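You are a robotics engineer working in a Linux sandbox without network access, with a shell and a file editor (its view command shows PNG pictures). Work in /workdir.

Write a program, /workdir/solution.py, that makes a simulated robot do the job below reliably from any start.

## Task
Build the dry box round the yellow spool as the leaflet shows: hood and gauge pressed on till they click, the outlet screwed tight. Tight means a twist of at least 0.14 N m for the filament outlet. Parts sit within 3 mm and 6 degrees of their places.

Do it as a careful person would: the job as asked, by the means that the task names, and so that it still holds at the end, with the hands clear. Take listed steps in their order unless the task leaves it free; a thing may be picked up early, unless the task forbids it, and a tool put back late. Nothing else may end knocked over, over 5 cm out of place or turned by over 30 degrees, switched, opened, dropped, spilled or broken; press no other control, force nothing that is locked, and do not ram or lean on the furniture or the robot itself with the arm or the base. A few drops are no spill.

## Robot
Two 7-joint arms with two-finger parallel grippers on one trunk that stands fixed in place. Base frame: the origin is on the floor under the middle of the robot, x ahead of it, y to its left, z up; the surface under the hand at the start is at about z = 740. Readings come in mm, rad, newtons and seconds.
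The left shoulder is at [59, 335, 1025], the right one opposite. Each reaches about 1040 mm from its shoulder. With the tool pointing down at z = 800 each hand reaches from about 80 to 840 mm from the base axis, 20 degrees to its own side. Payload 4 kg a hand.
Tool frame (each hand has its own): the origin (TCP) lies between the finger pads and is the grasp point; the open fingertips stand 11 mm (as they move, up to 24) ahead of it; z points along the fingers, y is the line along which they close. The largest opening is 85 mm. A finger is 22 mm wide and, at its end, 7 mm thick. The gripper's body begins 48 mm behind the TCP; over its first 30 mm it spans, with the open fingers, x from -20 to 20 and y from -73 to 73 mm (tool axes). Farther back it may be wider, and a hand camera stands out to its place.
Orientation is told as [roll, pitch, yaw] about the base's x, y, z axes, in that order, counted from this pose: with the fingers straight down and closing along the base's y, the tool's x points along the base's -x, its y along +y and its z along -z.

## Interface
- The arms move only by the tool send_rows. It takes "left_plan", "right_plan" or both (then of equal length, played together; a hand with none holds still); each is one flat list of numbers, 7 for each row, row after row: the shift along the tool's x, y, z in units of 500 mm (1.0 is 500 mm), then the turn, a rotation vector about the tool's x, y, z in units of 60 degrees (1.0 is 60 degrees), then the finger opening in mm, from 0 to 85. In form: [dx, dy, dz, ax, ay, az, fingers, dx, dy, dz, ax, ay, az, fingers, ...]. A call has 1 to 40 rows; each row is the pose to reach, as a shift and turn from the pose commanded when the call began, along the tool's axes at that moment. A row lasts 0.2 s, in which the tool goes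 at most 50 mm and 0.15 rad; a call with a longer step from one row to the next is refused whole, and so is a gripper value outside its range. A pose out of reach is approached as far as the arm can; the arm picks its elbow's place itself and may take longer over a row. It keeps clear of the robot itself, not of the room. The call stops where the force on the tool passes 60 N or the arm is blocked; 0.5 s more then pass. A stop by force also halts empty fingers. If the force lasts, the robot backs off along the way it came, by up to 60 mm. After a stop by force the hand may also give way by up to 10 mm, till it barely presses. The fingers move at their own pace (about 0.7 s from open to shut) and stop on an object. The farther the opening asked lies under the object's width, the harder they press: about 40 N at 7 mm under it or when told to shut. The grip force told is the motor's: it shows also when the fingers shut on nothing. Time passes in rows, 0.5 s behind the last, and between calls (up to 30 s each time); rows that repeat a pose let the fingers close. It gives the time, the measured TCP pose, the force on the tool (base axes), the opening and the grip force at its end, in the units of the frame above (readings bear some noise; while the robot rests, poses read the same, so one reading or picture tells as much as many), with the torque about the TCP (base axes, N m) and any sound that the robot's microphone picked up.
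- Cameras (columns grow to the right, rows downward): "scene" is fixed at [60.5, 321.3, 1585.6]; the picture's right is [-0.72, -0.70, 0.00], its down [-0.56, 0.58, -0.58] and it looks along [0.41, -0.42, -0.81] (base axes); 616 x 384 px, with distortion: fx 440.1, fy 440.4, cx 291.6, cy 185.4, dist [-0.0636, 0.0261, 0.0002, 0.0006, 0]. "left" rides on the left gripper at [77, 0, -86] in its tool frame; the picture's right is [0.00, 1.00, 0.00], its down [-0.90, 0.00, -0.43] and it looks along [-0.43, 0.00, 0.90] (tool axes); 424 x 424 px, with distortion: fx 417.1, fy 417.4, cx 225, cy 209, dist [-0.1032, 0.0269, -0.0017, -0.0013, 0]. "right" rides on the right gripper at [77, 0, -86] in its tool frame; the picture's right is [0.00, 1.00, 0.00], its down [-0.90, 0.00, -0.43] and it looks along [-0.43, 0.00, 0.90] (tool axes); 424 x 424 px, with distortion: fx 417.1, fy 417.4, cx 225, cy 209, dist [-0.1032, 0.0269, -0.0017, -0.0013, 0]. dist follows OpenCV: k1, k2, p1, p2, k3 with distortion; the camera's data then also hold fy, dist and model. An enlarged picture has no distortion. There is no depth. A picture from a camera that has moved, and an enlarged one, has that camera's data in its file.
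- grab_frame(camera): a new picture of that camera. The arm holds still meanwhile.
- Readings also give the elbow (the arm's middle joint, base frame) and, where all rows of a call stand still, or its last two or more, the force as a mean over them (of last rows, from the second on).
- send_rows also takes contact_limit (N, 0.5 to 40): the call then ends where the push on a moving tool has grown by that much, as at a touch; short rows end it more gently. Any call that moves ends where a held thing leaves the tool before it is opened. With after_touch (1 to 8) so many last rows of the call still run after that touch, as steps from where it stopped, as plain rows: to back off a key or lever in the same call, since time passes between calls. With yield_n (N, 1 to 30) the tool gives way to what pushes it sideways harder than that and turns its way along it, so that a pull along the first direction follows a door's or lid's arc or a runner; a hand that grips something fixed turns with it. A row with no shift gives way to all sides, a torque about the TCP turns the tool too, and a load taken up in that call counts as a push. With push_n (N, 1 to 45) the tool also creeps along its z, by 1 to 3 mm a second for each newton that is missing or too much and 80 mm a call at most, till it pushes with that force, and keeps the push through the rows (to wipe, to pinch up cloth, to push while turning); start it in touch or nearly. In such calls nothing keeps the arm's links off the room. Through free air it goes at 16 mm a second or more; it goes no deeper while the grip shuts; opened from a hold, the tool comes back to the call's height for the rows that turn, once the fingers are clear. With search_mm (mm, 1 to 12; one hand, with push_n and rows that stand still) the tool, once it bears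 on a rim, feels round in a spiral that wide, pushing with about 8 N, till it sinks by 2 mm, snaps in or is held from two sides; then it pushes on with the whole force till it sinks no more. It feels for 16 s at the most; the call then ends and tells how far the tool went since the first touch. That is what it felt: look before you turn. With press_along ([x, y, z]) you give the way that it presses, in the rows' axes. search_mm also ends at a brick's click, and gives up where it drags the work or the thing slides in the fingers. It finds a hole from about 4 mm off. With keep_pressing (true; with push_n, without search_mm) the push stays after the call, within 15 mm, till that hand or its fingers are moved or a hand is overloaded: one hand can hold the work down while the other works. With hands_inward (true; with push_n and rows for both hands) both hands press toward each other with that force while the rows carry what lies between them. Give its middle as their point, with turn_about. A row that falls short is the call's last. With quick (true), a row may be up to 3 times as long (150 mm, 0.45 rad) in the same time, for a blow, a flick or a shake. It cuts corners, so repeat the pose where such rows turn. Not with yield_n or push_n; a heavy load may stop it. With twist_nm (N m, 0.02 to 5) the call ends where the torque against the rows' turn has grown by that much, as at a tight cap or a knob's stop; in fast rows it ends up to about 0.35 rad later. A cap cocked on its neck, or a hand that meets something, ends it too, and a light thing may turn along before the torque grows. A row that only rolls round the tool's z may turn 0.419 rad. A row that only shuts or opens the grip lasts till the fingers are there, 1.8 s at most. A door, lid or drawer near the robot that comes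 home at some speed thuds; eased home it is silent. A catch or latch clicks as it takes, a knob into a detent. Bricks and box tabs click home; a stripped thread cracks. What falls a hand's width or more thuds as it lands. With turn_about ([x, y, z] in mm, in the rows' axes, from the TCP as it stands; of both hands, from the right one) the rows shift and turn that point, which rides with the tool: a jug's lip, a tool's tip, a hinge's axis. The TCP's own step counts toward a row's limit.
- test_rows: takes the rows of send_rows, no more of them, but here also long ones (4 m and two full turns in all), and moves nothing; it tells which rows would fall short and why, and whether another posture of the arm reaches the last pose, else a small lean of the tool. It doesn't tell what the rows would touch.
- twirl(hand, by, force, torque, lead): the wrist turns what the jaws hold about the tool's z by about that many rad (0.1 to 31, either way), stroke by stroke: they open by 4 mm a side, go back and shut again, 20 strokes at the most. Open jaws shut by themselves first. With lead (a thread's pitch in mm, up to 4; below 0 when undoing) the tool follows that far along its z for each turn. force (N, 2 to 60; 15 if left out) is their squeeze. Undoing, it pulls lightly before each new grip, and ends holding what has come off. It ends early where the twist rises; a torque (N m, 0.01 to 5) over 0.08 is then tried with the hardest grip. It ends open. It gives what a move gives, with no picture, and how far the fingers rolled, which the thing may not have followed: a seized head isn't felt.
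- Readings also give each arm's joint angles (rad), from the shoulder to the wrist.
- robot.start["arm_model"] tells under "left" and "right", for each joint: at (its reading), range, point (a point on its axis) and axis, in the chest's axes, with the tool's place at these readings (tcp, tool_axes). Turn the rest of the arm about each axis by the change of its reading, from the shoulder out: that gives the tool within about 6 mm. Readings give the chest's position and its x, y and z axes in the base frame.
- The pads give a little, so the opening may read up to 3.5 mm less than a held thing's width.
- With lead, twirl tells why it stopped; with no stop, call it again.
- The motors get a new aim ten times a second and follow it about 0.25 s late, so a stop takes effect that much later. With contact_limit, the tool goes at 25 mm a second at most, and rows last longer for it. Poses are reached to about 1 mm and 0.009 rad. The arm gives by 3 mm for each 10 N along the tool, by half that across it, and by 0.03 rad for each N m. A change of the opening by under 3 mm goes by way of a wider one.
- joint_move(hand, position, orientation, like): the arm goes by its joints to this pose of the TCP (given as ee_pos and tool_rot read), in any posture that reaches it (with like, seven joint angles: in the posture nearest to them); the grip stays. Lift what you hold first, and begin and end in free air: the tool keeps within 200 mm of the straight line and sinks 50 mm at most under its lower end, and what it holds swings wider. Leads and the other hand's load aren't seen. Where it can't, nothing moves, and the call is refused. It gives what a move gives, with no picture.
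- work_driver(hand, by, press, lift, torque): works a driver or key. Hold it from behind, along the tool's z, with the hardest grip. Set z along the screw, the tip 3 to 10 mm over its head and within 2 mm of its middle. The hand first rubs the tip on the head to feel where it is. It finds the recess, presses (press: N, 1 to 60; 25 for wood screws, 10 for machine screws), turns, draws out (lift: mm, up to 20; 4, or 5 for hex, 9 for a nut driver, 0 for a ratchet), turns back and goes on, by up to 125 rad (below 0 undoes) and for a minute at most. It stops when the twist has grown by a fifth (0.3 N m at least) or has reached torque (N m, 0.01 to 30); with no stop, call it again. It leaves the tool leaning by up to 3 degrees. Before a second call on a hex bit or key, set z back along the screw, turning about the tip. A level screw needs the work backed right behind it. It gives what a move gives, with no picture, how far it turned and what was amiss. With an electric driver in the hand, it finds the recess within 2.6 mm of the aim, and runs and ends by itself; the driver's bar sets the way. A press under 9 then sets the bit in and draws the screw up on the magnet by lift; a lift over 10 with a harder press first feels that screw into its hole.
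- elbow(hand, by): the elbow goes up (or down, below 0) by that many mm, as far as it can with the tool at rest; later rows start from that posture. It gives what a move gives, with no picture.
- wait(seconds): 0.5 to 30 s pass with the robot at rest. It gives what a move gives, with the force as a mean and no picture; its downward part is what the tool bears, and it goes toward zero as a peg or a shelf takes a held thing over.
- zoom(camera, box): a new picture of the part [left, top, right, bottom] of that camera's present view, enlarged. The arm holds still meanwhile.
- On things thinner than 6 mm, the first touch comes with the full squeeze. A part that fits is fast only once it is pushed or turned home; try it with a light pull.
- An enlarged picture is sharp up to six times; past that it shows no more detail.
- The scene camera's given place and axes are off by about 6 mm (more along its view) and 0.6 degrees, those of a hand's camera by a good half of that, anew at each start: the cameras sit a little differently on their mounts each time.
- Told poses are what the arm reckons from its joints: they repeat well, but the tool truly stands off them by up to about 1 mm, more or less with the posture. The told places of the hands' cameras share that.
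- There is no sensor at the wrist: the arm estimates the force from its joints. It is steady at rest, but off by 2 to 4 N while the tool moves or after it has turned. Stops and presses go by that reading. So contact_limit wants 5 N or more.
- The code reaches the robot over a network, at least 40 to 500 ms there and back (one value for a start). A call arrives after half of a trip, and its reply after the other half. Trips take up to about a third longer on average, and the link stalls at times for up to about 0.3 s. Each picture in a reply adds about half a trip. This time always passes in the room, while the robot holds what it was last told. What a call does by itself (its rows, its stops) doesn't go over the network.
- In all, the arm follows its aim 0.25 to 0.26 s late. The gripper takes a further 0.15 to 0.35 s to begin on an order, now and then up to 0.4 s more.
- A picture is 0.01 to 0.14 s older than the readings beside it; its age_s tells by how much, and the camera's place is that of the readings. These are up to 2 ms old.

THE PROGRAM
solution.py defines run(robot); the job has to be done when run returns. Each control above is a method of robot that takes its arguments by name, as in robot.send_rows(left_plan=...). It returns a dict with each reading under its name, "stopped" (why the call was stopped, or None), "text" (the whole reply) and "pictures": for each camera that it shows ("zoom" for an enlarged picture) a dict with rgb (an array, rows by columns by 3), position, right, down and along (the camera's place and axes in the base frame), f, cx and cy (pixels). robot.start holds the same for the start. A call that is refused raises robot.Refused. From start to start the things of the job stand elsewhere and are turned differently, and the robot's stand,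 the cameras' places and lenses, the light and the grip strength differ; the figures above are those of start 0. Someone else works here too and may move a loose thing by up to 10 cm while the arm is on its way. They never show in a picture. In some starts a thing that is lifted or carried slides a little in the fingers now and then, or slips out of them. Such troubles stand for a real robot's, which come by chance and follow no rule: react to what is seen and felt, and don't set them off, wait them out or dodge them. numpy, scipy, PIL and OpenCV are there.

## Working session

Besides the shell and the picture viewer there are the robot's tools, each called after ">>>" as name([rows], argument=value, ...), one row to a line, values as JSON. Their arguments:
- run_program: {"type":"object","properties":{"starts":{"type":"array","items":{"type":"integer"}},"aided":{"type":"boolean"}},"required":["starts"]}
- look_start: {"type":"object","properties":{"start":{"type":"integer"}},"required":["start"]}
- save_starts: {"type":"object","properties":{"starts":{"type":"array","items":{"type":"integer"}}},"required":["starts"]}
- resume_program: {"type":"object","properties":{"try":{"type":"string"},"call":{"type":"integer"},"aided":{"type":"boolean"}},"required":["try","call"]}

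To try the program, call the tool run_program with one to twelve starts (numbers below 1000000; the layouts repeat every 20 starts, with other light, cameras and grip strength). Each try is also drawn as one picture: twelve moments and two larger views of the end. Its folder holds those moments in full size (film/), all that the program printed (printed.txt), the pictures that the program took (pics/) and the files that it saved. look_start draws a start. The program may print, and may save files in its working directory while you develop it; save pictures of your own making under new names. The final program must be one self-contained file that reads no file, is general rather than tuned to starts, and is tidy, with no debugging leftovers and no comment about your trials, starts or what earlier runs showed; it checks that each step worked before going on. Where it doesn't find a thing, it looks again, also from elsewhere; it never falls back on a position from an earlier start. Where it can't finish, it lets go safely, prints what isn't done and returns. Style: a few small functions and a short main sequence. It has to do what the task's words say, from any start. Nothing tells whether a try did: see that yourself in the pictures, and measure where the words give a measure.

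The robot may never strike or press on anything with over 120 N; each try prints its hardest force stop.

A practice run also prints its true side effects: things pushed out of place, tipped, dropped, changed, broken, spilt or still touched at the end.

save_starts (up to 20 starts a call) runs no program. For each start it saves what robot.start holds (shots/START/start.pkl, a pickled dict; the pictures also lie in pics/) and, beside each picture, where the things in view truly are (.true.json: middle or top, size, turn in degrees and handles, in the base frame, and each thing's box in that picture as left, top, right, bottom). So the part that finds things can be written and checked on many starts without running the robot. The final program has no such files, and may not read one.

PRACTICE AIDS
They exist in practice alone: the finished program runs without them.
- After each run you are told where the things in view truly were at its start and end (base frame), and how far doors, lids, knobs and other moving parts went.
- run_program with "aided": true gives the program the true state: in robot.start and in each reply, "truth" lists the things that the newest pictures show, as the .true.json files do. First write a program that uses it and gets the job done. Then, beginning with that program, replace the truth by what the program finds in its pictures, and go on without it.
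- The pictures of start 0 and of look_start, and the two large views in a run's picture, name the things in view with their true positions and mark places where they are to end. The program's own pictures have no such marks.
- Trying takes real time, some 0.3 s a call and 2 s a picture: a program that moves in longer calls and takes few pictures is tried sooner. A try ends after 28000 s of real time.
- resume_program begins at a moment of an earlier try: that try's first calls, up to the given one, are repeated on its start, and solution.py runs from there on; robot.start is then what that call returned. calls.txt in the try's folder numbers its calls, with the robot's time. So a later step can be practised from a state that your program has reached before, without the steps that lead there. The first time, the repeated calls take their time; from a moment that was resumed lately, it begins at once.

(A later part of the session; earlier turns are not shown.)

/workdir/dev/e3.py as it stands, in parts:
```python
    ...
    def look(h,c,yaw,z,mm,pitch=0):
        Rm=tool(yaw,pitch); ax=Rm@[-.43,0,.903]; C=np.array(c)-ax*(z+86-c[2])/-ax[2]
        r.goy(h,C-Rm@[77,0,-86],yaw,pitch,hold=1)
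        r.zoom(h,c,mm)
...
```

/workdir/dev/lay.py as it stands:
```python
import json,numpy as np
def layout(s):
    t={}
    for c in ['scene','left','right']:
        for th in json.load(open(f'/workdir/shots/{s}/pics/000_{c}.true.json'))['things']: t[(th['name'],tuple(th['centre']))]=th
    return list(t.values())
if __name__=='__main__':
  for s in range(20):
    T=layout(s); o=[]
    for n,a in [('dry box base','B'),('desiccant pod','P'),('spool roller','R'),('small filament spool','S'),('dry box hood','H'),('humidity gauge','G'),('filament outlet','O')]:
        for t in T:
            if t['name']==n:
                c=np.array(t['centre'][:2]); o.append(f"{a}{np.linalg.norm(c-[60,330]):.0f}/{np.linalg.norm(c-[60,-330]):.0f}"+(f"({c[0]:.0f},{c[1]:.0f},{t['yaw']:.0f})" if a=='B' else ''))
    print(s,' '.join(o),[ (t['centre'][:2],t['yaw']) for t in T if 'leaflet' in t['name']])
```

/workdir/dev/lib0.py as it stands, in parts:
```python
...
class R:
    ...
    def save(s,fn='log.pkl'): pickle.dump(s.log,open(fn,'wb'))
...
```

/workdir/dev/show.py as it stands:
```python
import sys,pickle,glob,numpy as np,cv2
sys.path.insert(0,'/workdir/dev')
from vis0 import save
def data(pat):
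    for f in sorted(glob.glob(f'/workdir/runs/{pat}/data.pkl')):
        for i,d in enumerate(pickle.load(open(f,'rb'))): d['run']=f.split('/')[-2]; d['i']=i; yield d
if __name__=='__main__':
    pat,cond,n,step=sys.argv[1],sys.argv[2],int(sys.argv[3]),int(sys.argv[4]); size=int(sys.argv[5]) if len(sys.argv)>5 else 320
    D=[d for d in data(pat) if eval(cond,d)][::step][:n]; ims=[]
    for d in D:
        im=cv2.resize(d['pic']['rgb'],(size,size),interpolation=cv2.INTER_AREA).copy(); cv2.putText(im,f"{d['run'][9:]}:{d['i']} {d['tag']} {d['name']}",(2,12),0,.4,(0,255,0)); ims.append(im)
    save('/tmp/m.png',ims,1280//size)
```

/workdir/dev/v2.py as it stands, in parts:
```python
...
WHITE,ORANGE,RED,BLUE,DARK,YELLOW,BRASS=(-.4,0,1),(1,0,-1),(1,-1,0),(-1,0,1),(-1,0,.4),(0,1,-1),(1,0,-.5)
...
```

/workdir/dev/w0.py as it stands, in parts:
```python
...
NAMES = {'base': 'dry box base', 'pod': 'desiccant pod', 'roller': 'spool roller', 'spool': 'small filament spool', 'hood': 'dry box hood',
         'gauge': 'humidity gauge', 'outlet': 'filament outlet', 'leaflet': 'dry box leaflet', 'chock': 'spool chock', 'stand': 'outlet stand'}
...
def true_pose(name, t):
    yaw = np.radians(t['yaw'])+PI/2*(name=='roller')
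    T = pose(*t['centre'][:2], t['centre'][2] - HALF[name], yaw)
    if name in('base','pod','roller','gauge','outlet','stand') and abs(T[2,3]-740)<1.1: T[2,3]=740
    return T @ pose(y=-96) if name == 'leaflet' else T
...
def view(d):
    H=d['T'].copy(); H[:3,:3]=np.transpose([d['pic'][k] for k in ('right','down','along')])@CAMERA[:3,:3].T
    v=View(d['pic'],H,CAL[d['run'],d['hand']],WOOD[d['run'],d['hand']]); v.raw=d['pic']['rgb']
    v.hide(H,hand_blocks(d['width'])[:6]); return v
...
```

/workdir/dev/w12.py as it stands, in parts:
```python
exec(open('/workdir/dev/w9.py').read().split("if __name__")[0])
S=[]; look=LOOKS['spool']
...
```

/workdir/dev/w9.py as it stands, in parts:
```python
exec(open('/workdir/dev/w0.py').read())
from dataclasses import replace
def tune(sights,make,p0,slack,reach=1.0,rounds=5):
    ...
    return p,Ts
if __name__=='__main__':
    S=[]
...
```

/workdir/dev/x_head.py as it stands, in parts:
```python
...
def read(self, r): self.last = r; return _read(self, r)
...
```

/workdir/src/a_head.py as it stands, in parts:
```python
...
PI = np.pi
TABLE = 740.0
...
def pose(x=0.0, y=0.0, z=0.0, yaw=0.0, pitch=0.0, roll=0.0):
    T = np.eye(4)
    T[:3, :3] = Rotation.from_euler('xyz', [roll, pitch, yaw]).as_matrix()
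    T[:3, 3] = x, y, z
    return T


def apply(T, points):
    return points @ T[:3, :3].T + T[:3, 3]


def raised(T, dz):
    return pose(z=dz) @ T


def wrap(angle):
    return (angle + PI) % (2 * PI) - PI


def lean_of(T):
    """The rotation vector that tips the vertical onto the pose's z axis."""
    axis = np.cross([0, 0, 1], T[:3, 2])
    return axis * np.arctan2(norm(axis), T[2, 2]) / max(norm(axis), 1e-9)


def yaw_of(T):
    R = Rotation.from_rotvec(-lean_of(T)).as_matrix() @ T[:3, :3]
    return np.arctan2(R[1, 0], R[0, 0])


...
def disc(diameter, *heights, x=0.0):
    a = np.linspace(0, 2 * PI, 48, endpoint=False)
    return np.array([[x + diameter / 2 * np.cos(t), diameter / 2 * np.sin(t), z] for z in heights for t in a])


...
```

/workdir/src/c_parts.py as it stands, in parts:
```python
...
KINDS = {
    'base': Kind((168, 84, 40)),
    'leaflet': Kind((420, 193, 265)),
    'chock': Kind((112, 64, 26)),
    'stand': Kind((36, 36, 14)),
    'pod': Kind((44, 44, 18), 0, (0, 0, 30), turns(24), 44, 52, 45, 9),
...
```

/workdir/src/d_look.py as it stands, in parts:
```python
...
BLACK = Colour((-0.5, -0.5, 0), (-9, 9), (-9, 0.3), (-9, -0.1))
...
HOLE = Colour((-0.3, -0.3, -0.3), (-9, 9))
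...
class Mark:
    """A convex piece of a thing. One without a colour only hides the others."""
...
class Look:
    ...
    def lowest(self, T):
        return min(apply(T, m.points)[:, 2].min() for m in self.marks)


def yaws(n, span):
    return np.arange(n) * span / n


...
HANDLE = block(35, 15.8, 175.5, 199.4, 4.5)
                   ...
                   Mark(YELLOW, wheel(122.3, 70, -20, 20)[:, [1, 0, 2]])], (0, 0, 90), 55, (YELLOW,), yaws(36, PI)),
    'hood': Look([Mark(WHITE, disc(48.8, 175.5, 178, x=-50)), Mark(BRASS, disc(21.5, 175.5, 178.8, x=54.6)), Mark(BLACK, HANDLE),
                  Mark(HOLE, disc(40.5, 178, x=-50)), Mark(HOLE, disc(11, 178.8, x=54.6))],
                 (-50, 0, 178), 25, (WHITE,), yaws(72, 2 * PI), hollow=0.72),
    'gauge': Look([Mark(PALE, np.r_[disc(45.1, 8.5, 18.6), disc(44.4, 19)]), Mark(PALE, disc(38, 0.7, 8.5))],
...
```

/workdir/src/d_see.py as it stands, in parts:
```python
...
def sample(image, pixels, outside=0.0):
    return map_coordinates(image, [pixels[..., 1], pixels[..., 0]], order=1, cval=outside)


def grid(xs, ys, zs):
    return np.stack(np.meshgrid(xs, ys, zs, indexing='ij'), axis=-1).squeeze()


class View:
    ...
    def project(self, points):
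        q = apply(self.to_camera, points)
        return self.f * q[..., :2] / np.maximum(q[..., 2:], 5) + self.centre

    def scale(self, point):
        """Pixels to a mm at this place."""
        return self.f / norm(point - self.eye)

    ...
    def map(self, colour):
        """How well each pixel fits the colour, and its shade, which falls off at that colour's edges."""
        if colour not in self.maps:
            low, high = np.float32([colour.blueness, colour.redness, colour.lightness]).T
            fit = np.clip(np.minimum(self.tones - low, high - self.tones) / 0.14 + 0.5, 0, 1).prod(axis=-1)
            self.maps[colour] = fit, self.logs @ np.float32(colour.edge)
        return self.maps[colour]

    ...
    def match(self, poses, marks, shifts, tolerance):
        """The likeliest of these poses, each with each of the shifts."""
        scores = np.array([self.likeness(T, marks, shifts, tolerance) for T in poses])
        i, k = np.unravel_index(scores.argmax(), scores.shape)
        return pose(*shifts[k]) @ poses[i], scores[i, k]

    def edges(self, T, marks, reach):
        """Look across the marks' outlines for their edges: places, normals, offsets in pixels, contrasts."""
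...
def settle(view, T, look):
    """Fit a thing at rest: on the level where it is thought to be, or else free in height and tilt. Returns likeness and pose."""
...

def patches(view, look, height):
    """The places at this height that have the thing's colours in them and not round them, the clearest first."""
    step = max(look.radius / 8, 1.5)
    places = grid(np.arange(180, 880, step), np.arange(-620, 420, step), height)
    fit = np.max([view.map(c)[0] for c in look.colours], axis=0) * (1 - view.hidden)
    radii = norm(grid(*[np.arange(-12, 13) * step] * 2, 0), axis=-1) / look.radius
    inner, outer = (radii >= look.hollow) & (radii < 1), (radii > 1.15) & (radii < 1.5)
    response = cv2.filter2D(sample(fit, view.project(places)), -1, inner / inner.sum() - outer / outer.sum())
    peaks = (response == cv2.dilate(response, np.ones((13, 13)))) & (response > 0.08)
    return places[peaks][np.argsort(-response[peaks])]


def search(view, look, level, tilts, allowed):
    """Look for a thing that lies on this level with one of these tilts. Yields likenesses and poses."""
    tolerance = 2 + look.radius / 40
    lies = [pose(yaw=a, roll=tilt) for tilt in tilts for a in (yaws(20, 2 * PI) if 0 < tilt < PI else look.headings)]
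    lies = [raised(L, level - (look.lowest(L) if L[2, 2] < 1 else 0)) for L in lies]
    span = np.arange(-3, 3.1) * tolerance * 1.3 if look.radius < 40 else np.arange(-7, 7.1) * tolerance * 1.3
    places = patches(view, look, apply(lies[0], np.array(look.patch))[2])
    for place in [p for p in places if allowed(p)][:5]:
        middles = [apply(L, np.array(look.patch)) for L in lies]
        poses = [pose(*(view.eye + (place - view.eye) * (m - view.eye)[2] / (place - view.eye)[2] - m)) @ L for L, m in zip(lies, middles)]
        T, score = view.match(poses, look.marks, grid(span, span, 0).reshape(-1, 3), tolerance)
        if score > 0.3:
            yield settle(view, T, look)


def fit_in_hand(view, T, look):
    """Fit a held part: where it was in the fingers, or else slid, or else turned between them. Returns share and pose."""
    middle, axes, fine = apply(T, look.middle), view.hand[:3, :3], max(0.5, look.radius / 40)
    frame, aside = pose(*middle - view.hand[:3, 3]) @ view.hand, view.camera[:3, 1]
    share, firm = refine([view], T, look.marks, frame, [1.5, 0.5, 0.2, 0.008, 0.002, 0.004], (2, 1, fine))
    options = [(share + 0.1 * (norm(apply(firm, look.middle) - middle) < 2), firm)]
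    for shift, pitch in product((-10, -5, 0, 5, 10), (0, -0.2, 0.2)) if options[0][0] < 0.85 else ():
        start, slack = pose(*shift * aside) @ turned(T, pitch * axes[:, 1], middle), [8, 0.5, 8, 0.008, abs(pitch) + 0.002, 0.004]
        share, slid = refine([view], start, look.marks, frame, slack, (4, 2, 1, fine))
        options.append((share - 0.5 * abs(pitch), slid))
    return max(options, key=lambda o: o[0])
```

View /tmp/m.png

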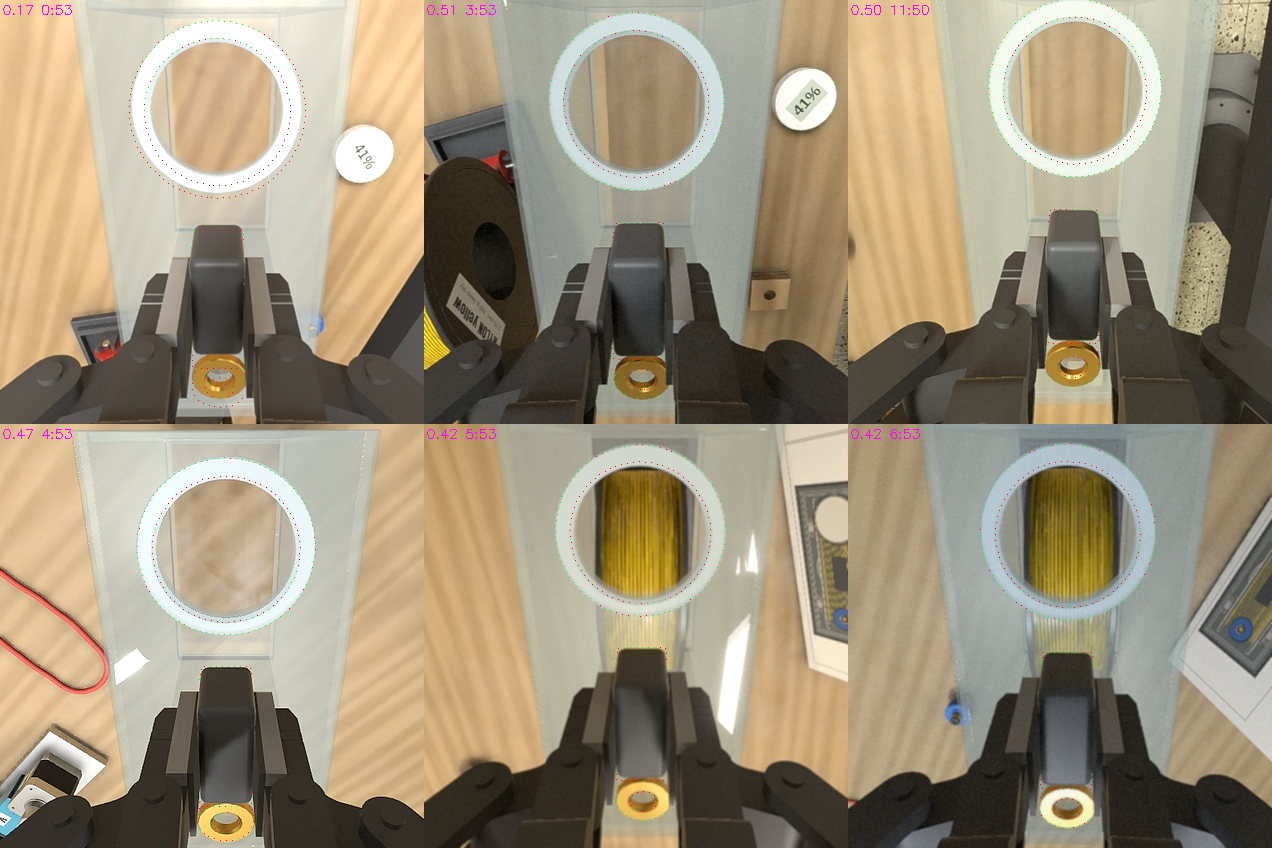

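View /tmp/m2.png

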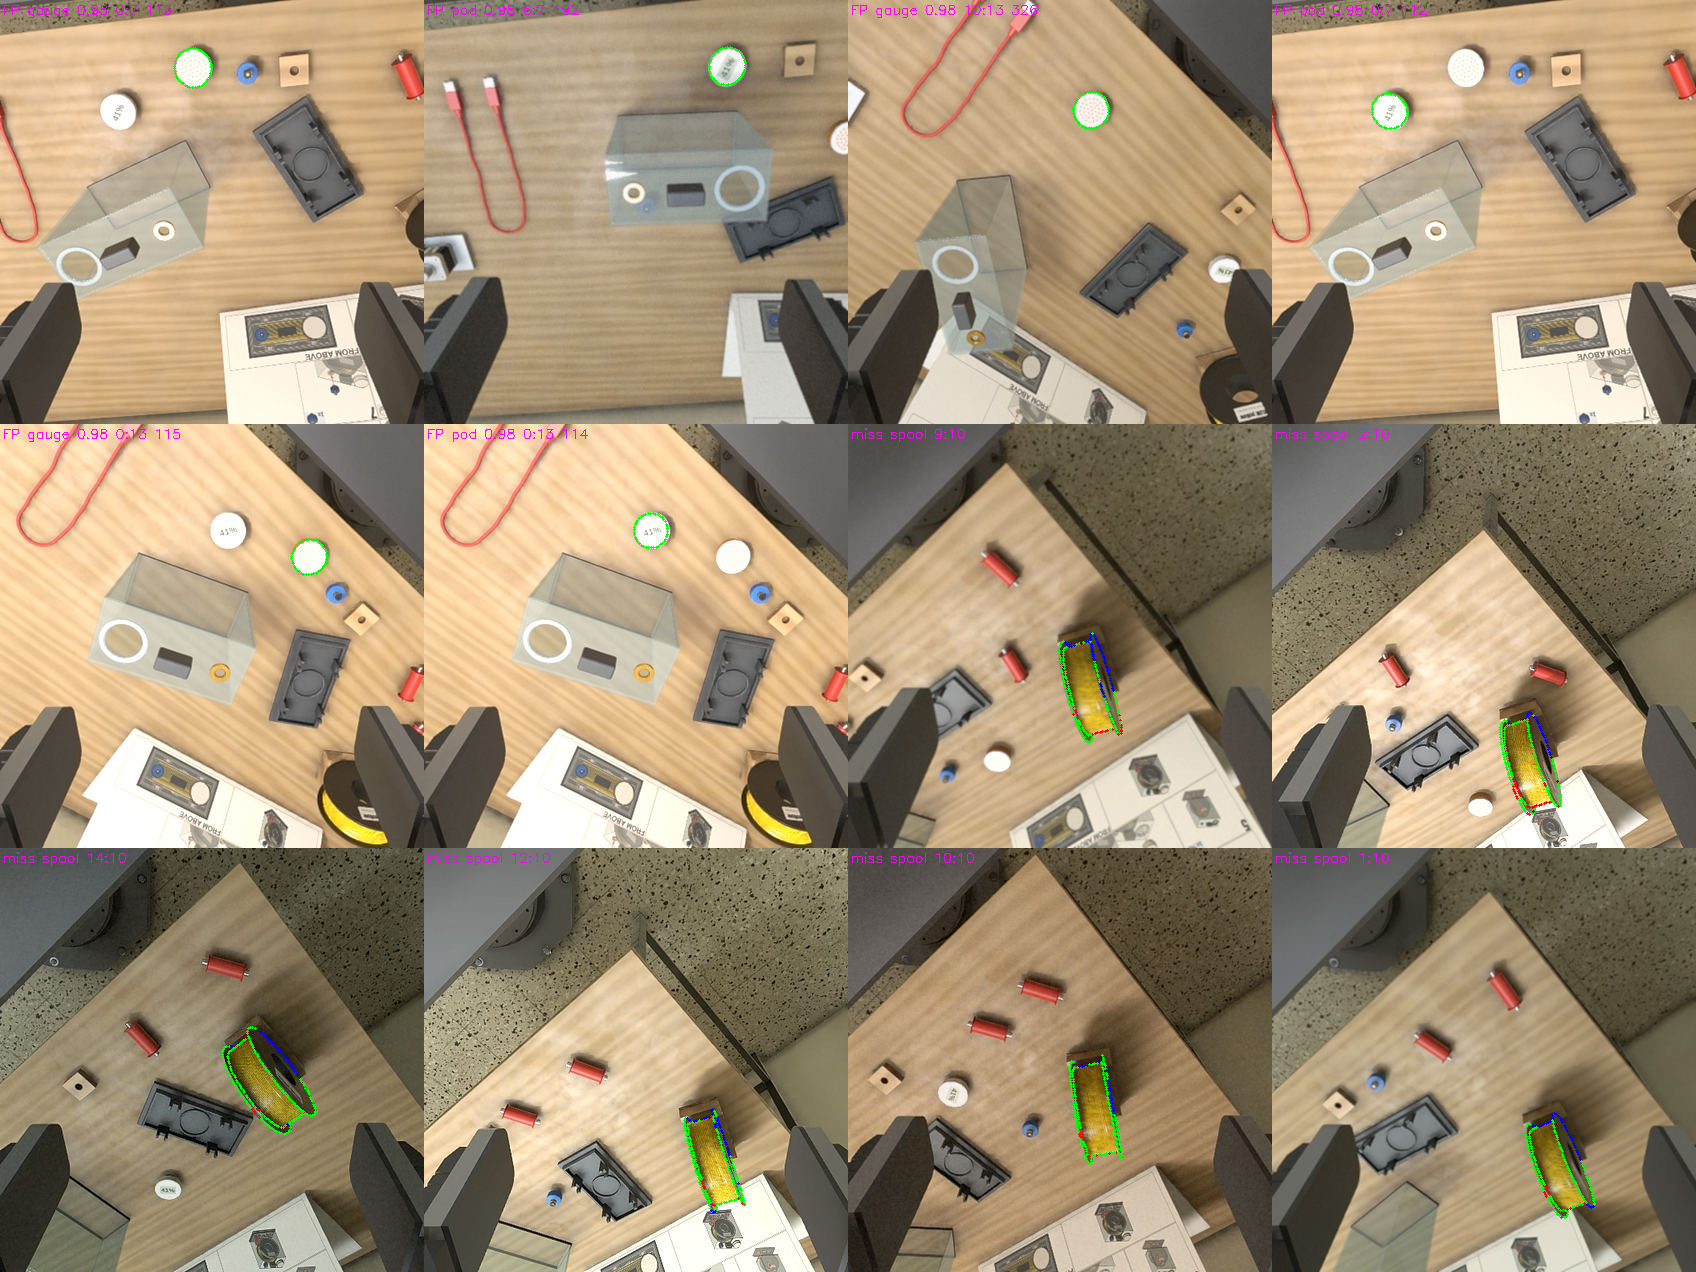

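```bash
cd /workdir/dev; cat > w13.py <<'E'
exec(open('/workdir/dev/w9.py').read().split("if __name__")[0])
S=[]
for d in D:
    if d['run']>'03': continue
    t=[t for t in d['truth'] if t['name']==NAMES['hood']]
    if not t: continue
    if d['tag']=='near' and d['name']=='hood' and not d['load']: v=view(d); X=true_pose('hood',t[0]); X[2,3]=740
    elif d['tag']=='held' and d['load']=='hood': v=view(d); X=fit_in_hand(v,v.hand@d['grip'],LOOKS['hood'])[1]
    else: continue
    S.append((v,X))
print(len(S))
make=lambda p:[Mark(WHITE, disc(p[0], 175.5, 178, x=-50)), Mark(BRASS, disc(p[1], 175.5, 178.8, x=p[2])), Mark(BLACK, HANDLE),Mark(HOLE, disc(p[3], 178, x=-50)), Mark(HOLE, disc(p[4], 178.8, x=p[2]))]
p,Ts=tune(S,make,[48.8,21.5,54.6,38,10.5],[3,3,.5,.004,.004,.02],reach=1.2,rounds=6)
ims=[]
for (v,X),T in list(zip(S,Ts))[::max(1,len(S)//6)][:6]:
    im=np.ascontiguousarray(np.clip(255*(v.raw/255)**.8,0,255).astype(np.uint8)); pl,n,off,c=v.edges(T,make(p),max(2,.6*v.scale(T[:3,3]+[0,0,170])))
    for q,cc in zip(v.project(pl)[::2],c[::2]): cv2.circle(im,(int(round(q[0])),int(round(q[1]))),0,(0,255,0) if cc>.03 else (255,0,0),-1)
    ims.append(im)
save('/tmp/m.png',ims,3)
E
python w13.py
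cat > w14.py <<'E'
exec(open('/workdir/dev/w0.py').read())
name=sys.argv[1]; look=LOOKS[name]
for d in D:
    if d['tag']!='survey' or d['i']>16 or d['run']>'03': continue
    v=view(d); ts=[true_pose(name,t) for t in d['truth'] if t['name']==NAMES[name]]
    if not ts: continue
    X=ts[0]; u=v.project(apply(X,np.array(look.patch)))
    if not((u>25).all() and (u<399).all() and not v.hidden[int(u[1]),int(u[0])]): continue
    got=list(search(v,look,TABLE+KINDS[name].rest,(0,),lambda p:True))
    if any(norm((T-X)[:3,3])<8 and s>.6 for s,T in got): continue
    P=apply(X,np.array(look.patch)); pl=patches(v,look,P[2])
    print(d['run'],d['i'],'truth %.2f'%settle(v,X,look)[0],[(round(s,2),(T-X)[:3,3].round(0),round(np.degrees(wrap(yaw_of(T)-yaw_of(X)))),round(np.degrees(norm(lean_of(T))))) for s,T in got],'patch',[int(norm(p-P)) for p in pl[:8]])
E
python w14.py spool | sed 's/np.float..//g;s/array//g'; python w14.py hood | sed 's/np.float..//g;s/array//g'
```

```text
26
[48.75 21.43 54.59 38.14 10.76] +- [0.01 0.05 0.03 0.01 0.1 ] median res 0.078
[48.74 21.38 54.56 38.18 11.07] +- [0.01 0.05 0.03 0.01 0.1 ] median res 0.073
[48.74 21.36 54.52 38.18 11.42] +- [0.01 0.05 0.03 0.01 0.09] median res 0.072
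[48.75 21.33 54.5  38.19 11.76] +- [0.01 0.05 0.03 0.01 0.08] median res 0.071
[48.75 21.31 54.49 38.19 12.  ] +- [0.01 0.05 0.03 0.01 0.07] median res 0.071
[48.75 21.28 54.47 38.19 12.1 ] +- [0.01 0.05 0.03 0.01 0.07] median res 0.069
025_start0 10 truth 0.81 [((0.81), ([-6.,  7., -0.]), 179, 0)] patch [41]
025_start0 13 truth 0.52 [((0.52), ([ 0.,  2., -0.]), -179, 0)] patch [38]
025_start13 10 truth 0.73 [((0.65), ([-16.,   4.,  -0.]), 175, 0)] patch [42]
025_start3 10 truth 0.79 [((0.67), ([-12.,  -1.,  -0.]), -179, 0)] patch [44]
026_start1 10 truth 0.74 [((0.63), ([-15.,   4.,  -0.]), 179, 0)] patch [47]
026_start10 10 truth 0.76 [((0.7), ([-8.,  3.,  0.]), -179, 0)] patch [44]
026_start12 10 truth 0.74 [((0.69), ([-12.,   4.,  -0.]), -179, 0), ((0.7), ([-9.,  3., -0.]), -179, 0)] patch [48, 10]
026_start14 10 truth 0.81 [((0.6), ([-12.,   0.,   0.]), 174, 0)] patch [42]
026_start2 10 truth 0.72 [((0.6), ([-16.,   6.,  -0.]), 177, 0)] patch [47]
026_start9 10 truth 0.75 [((0.64), ([-13.,   4.,  -0.]), 177, 0)] patch [46]
025_start0 7 truth 0.80 [((0.29), ([-5.,  7.,  0.]), -165, 0), ((0.3), ([109., 167.,   0.]), -9, 0), ((0.34), ([ 299.,  263., -175.]), -129, 0)] patch [289, 106, 408, 191, 288, 381, 39, 232]
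025_start0 13 truth 0.82 [((0.28), ([-3.,  9.,  0.]), 167, 0), ((0.28), ([117.,  97.,  -0.]), -14, 0)] patch [356, 313, 291, 104, 141, 248, 161, 221]
025_start13 7 truth 0.81 [((0.38), ([ 453.,  396., -175.]), -78, 0), ((0.36), ([ 332.,  328., -176.]), 40, 0)] patch [409, 302, 39, 293, 72, 209, 377, 250]
025_start13 13 truth 0.88 [((0.32), ([ 3., -7.,  0.]), -163, 0), ((0.29), ([151., 194.,  -0.]), 168, 0), ((0.36), ([ 305.,  259., -176.]), 137, 0)] patch [298, 103, 178, 162, 281, 231, 252, 288]
025_start3 7 truth 0.94 [((0.27), ([114.,  10.,   0.]), -35, 0), ((0.34), ([53., 77., -0.]), 117, 0)] patch [208, 226, 88, 183, 198, 279, 155, 161]
026_start11 13 truth 0.89 [((0.35), ([ 384.,  204., -175.]), -19, 0)] patch [345, 217, 250, 346, 323, 323, 106, 154]
026_start12 7 truth 0.85 [((0.34), ([ -8., 128.,  -0.]), 57, 0)] patch [212, 175, 140, 67, 175, 44, 40, 301]
026_start12 13 truth 0.72 [((0.3), ([ 248.,  200., -176.]), -64, 0), ((0.39), ([ 219.,  228., -175.]), 177, 0)] patch [60, 139, 71, 43, 88, 57, 336, 301]
026_start14 7 truth 0.94 [((0.43), ([  50., -385., -175.]), -120, 0), ((0.31), ([87., 11.,  0.]), 97, 0)] patch [225, 230, 303, 142, 240, 165, 186, 264]
026_start4 7 truth 0.94 [((0.3), ([ 24., 163.,  -0.]), 140, 0)] patch [298, 235, 185, 239, 98, 215, 186, 1]
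026_start7 13 truth 0.54 [((0.29), ([ 205.,  160., -176.]), -84, 0), ((0.3), ([ 2., 81.,  0.]), -119, 0)] patch [159, 22, 38, 91, 65, 334, 313, 145]
026_start9 7 truth 0.83 [((0.34), ([ 36., 228.,   0.]), 70, 0), ((0.34), ([-2.,  1., -0.]), -10, 0)] patch [419, 315, 220, 22, 225, 256, 40, 295]
026_start9 13 truth 0.92 [((0.26), ([ 55., 148.,  -0.]), 107, 0), ((0.4), ([ 211.,  230., -176.]), 44, 0)] patch [283, 181, 157, 273, 307, 253, 217, 281]
```

View /tmp/m.png

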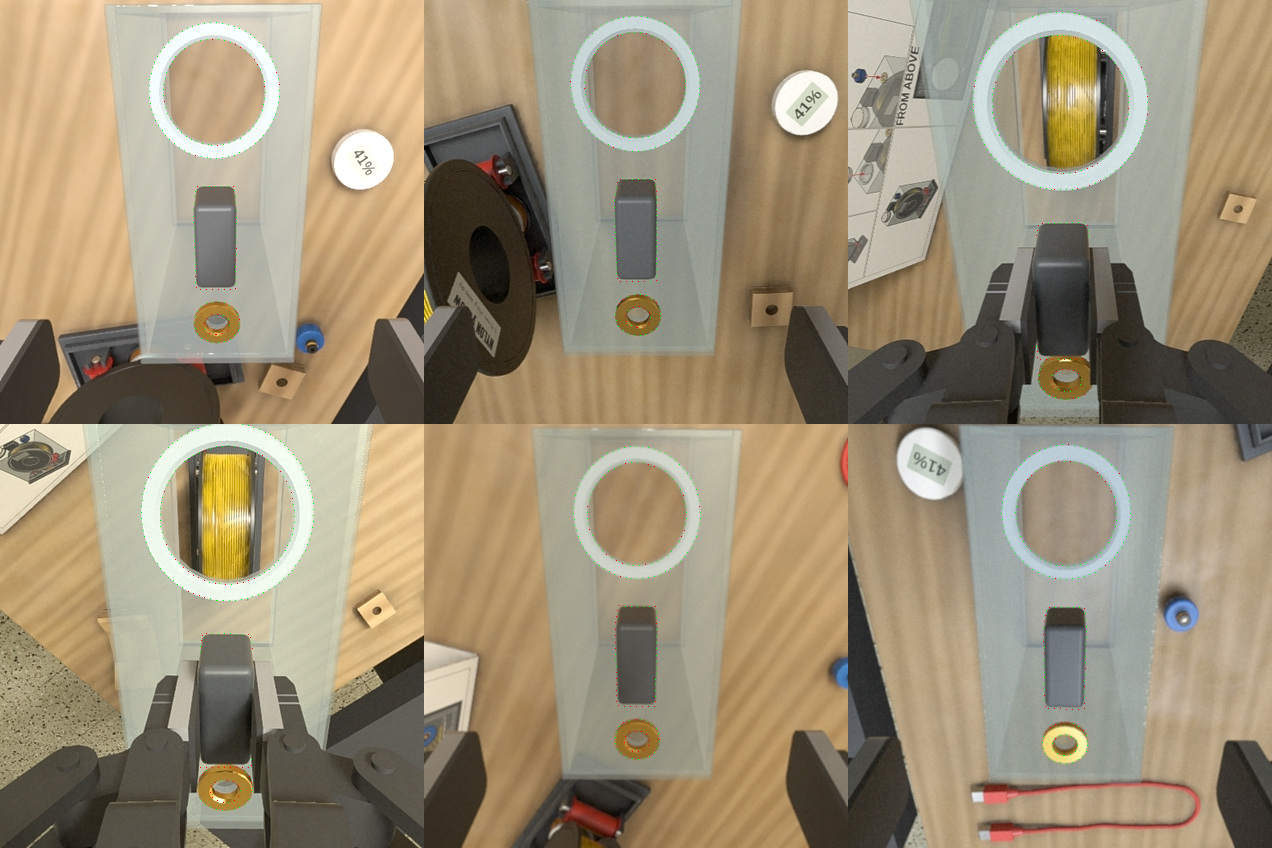

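```bash
cd /workdir/src; python - <<'E'
s=open('d_look.py').read()
s=s.replace("""Mark(WHITE, disc(48.8, 175.5, 178, x=-50)), Mark(BRASS, disc(21.5, 175.5, 178.8, x=54.6)), Mark(BLACK, HANDLE),
                  Mark(HOLE, disc(40.5, 178, x=-50)), Mark(HOLE, disc(11, 178.8, x=54.6))],
                 (-50, 0, 178), 25, (WHITE,), yaws(72, 2 * PI), hollow=0.72)""","""Mark(WHITE, disc(48.75, 175.5, 178, x=-50)), Mark(HOLE, disc(38.2, 178, x=-50)),
                  Mark(BRASS, disc(21.3, 175.5, 178.8, x=54.5)), Mark(BLACK, HANDLE)],
                 (-50, 0, 178), 25, (WHITE,), yaws(72, 2 * PI), hollow=0.72)""")
open('d_look.py','w').write(s)
s=open('d_see.py').read()
old=s[s.index("def patches"):s.index("def fit_in_hand")]
new='''def patches(view, look, height):
    """The places at this height that have the thing's colours in them and not round them, the clearest first."""
    step = max(look.radius / 8, 1.5)
    places = grid(np.arange(180, 880, step), np.arange(-620, 420, step), height)
    u = view.project(places)
    fit = np.max([sample(view.map(c)[0] * (1 - view.hidden), u) for c in look.colours], axis=0)
    if look.hollow:  # a thin ring on a ground of its own colour
        shade = sample(view.map(look.colours[0])[1], u)
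        fit *= np.clip(cv2.morphologyEx(shade, cv2.MORPH_TOPHAT, np.ones((5, 5))) / 0.15, 0, 1)
    radii = norm(grid(*[np.arange(-12, 13) * step] * 2, 0), axis=-1) / look.radius
    inner, outer = (radii >= look.hollow) & (radii < 1), (radii > 1.15) & (radii < 1.5)
    response = cv2.filter2D(fit, -1, inner / inner.sum() - outer / outer.sum())
    peaks = (response == cv2.dilate(response, np.ones((13, 13)))) & (response > 0.08)
    return places[peaks][np.argsort(-response[peaks])]


def search(view, look, level, tilts, allowed):
    """Look for a thing that lies on this level with one of these tilts. Yields likenesses and poses."""
    tolerance, patch = 2 + look.radius / 40, np.array(look.patch)
    lies = [pose(yaw=a, roll=tilt) for tilt in tilts for a in (yaws(20, 2 * PI) if 0 < tilt < PI else look.headings)]
    lies = [raised(L, level - (look.lowest(L) if L[2, 2] < 1 else 0)) for L in lies]
    middles, span = [apply(L, patch) for L in lies], np.arange(-3, 3.1) * tolerance * 1.3
    for place in [p for p in patches(view, look, middles[0][2]) if allowed(p)][:5]:
        for width in (3, 1) if look.radius > 40 else (1,):
            sight = place - view.eye
            poses = [pose(*view.eye + sight * (m - view.eye)[2] / sight[2] - m) @ L for L, m in zip(lies, middles)]
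            T, score = view.match(poses, look.marks, grid(span, span, 0).reshape(-1, 3) * width, tolerance * width ** 0.7)
            place = apply(T, patch)
        if score > 0.3:
            yield settle(view, T, look)


'''
open('d_see.py','w').write(s.replace(old,new))
E
cd ../dev; python w1.py hood,spool,base survey
```

```text
hood n 60 s/view 0.76 TP 29 [0.58 0.6  0.83 0.89] best [0.83 0.88 0.88 0.88] 15 FP [0.46 0.44 0.44 0.44 0.43 0.42] miss 0 sd [0.9  0.62 0.   0.91 0.  ] max [2.86 1.37 0.   2.31 0.  ]
spool n 60 s/view 0.11 TP 38 [0.52 0.61 0.71 0.76] best [0.73 0.73 0.74 0.76] 15 FP [0.7  0.36] miss 0 sd [1.8  1.16 0.05 0.49 0.  ] max [7.12 2.52 0.1  1.38 0.  ]
base n 60 s/view 0.31 TP 59 [0.7  0.73 0.9  0.95] best [0.95 0.95 0.97 0.97] 15 FP [0.89 0.84 0.78 0.77 0.73 0.71] miss 7 sd [1.73 2.41 0.   0.78 0.  ] max [5.68 6.62 0.   4.14 0.  ]
```

View /tmp/m.png

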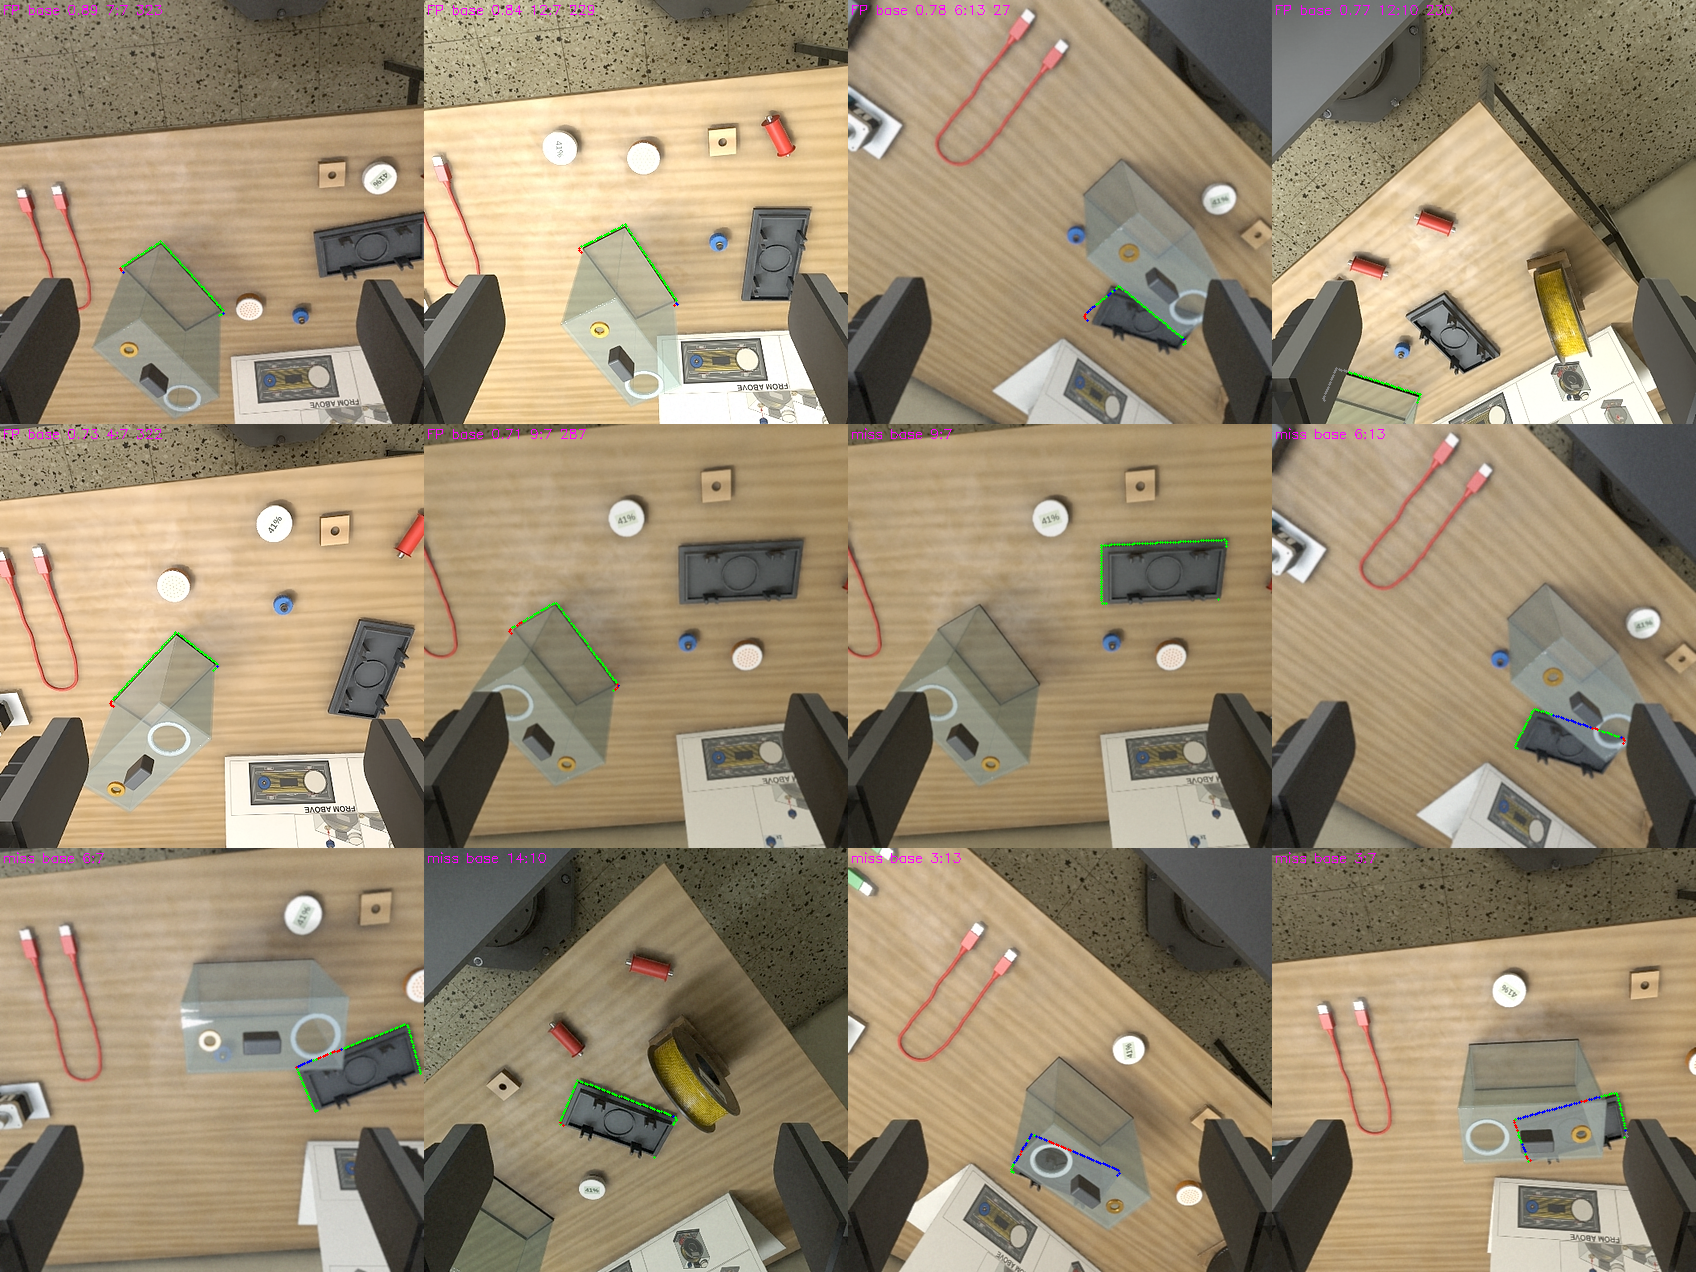

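```bash
cd /workdir/src; python - <<'E'
s=open('d_see.py').read()
old=s[s.index("    middles, span = [apply"):s.index("        if score > 0.3")]
new='''    middles, large = [apply(L, patch) for L in lies], look.radius > 40
    span = 1.3 * tolerance * (np.arange(-7, 8) if large else np.arange(-3, 4))
    for place in [p for p in patches(view, look, middles[0][2]) if allowed(p)][:5]:
        for _ in range(1 + large):
            sight = place - view.eye
            poses = [pose(*view.eye + sight * (m - view.eye)[2] / sight[2] - m) @ L for L, m in zip(lies, middles)]
            T, score = view.match(poses, look.marks, grid(span, span, 0).reshape(-1, 3), tolerance)
            place = apply(T, patch)
'''
open('d_see.py','w').write(s.replace(old,new))
E
cd ../dev; python w1.py spool,base survey
cat > w15.py <<'E'
exec(open('/workdir/dev/w0.py').read())
# face check on near zooms / far views
def face(v,T,top=True):
    u = v.project(apply(T, grid(*[np.arange(-11, 11.1, 0.5)] * 2, 18.5*top)))
    r,l=sample(v.tones[...,1],u),sample(v.tones[...,2],u); b=sample(v.tones[...,0],u)
    return v.scale(T[:3,3]),np.mean(r>np.median(r)+.08),np.mean(l<np.median(l)-.2),np.percentile(r,90)-np.median(r),np.percentile(l,90)-np.percentile(l,4),np.percentile(r,85)-np.percentile(r,15)
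for name in('pod','gauge'):
  for tags in(('near',),('far',),('survey',)):
    R=[]
    for d in D:
        if d['tag'] not in tags or d['load'] or d['run']>'03': continue
        ts=[t for t in d['truth'] if t['name']==NAMES[name] and t['centre'][2]<752]
        if not ts: continue
        v=view(d); X=true_pose(name,ts[0]); u=v.project(X[:3,3]+[0,0,18])
        if (u<40).any() or (u>384).any() or v.hidden[int(u[1]),int(u[0])]: continue
        s,T=settle(v,X,LOOKS[name])
        if s>.7: R.append(face(v,T))
    R=np.array(R); print(name,tags,len(R),'min',R.min(0),'p10',np.percentile(R,10,axis=0),'p90',np.percentile(R,90,axis=0),'max',R.max(0))
E
python w15.py
```

```text
spool n 60 s/view 0.29 TP 39 [0.52 0.61 0.71 0.76] best [0.73 0.74 0.75 0.76] 15 FP [0.7] miss 0 sd [1.95 1.26 0.05 0.64 0.  ] max [7.12 3.32 0.1  2.57 0.  ]
base n 60 s/view 0.69 TP 66 [0.55 0.7  0.86 0.95] best [0.95 0.97 0.97 0.97] 15 FP [0.9  0.89 0.84 0.78 0.77 0.77] miss 3 sd [1.64 2.51 0.   0.5  0.  ] max [5.68 6.62 0.   2.6  0.  ]
pod ('near',) 13 min [4.12 0.22 0.17 0.29 0.37 0.21] p10 [4.16 0.27 0.22 0.4  0.46 0.34] p90 [4.9  0.31 0.24 0.47 0.72 0.41] max [4.97 0.31 0.28 0.48 0.83 0.42]
pod ('far',) 13 min [1.07 0.   0.   0.   0.01 0.  ] p10 [1.08 0.   0.   0.02 0.08 0.02] p90 [1.11 0.11 0.06 0.08 0.26 0.09] max [1.11 0.12 0.08 0.09 0.29 0.1 ]
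pod ('survey',) 34 min [0.51 0.   0.   0.   0.   0.  ] p10 [0.55 0.   0.   0.   0.02 0.  ] p90 [0.71 0.   0.   0.02 0.08 0.03] max [0.73 0.   0.   0.03 0.12 0.04]
gauge ('near',) 9 min [1.17 0.   0.17 0.   0.47 0.01] p10 [1.18 0.   0.17 0.01 0.63 0.01] p90 [4.37 0.   0.21 0.05 1.3  0.06] max [4.42 0.   0.22 0.05 1.43 0.06]
gauge ('far',) 18 min [0.75 0.   0.   0.   0.06 0.  ] p10 [0.85 0.   0.03 0.   0.18 0.  ] p90 [1.11 0.   0.23 0.06 0.64 0.06] max [1.12 0.   0.25 0.06 0.68 0.07]
gauge ('survey',) 38 min [0.48 0.   0.02 0.   0.19 0.  ] p10 [0.54 0.   0.12 0.   0.3  0.  ] p90 [0.72 0.   0.23 0.04 0.52 0.06] max [0.73 0.02 0.27 0.07 0.55 0.08]
```

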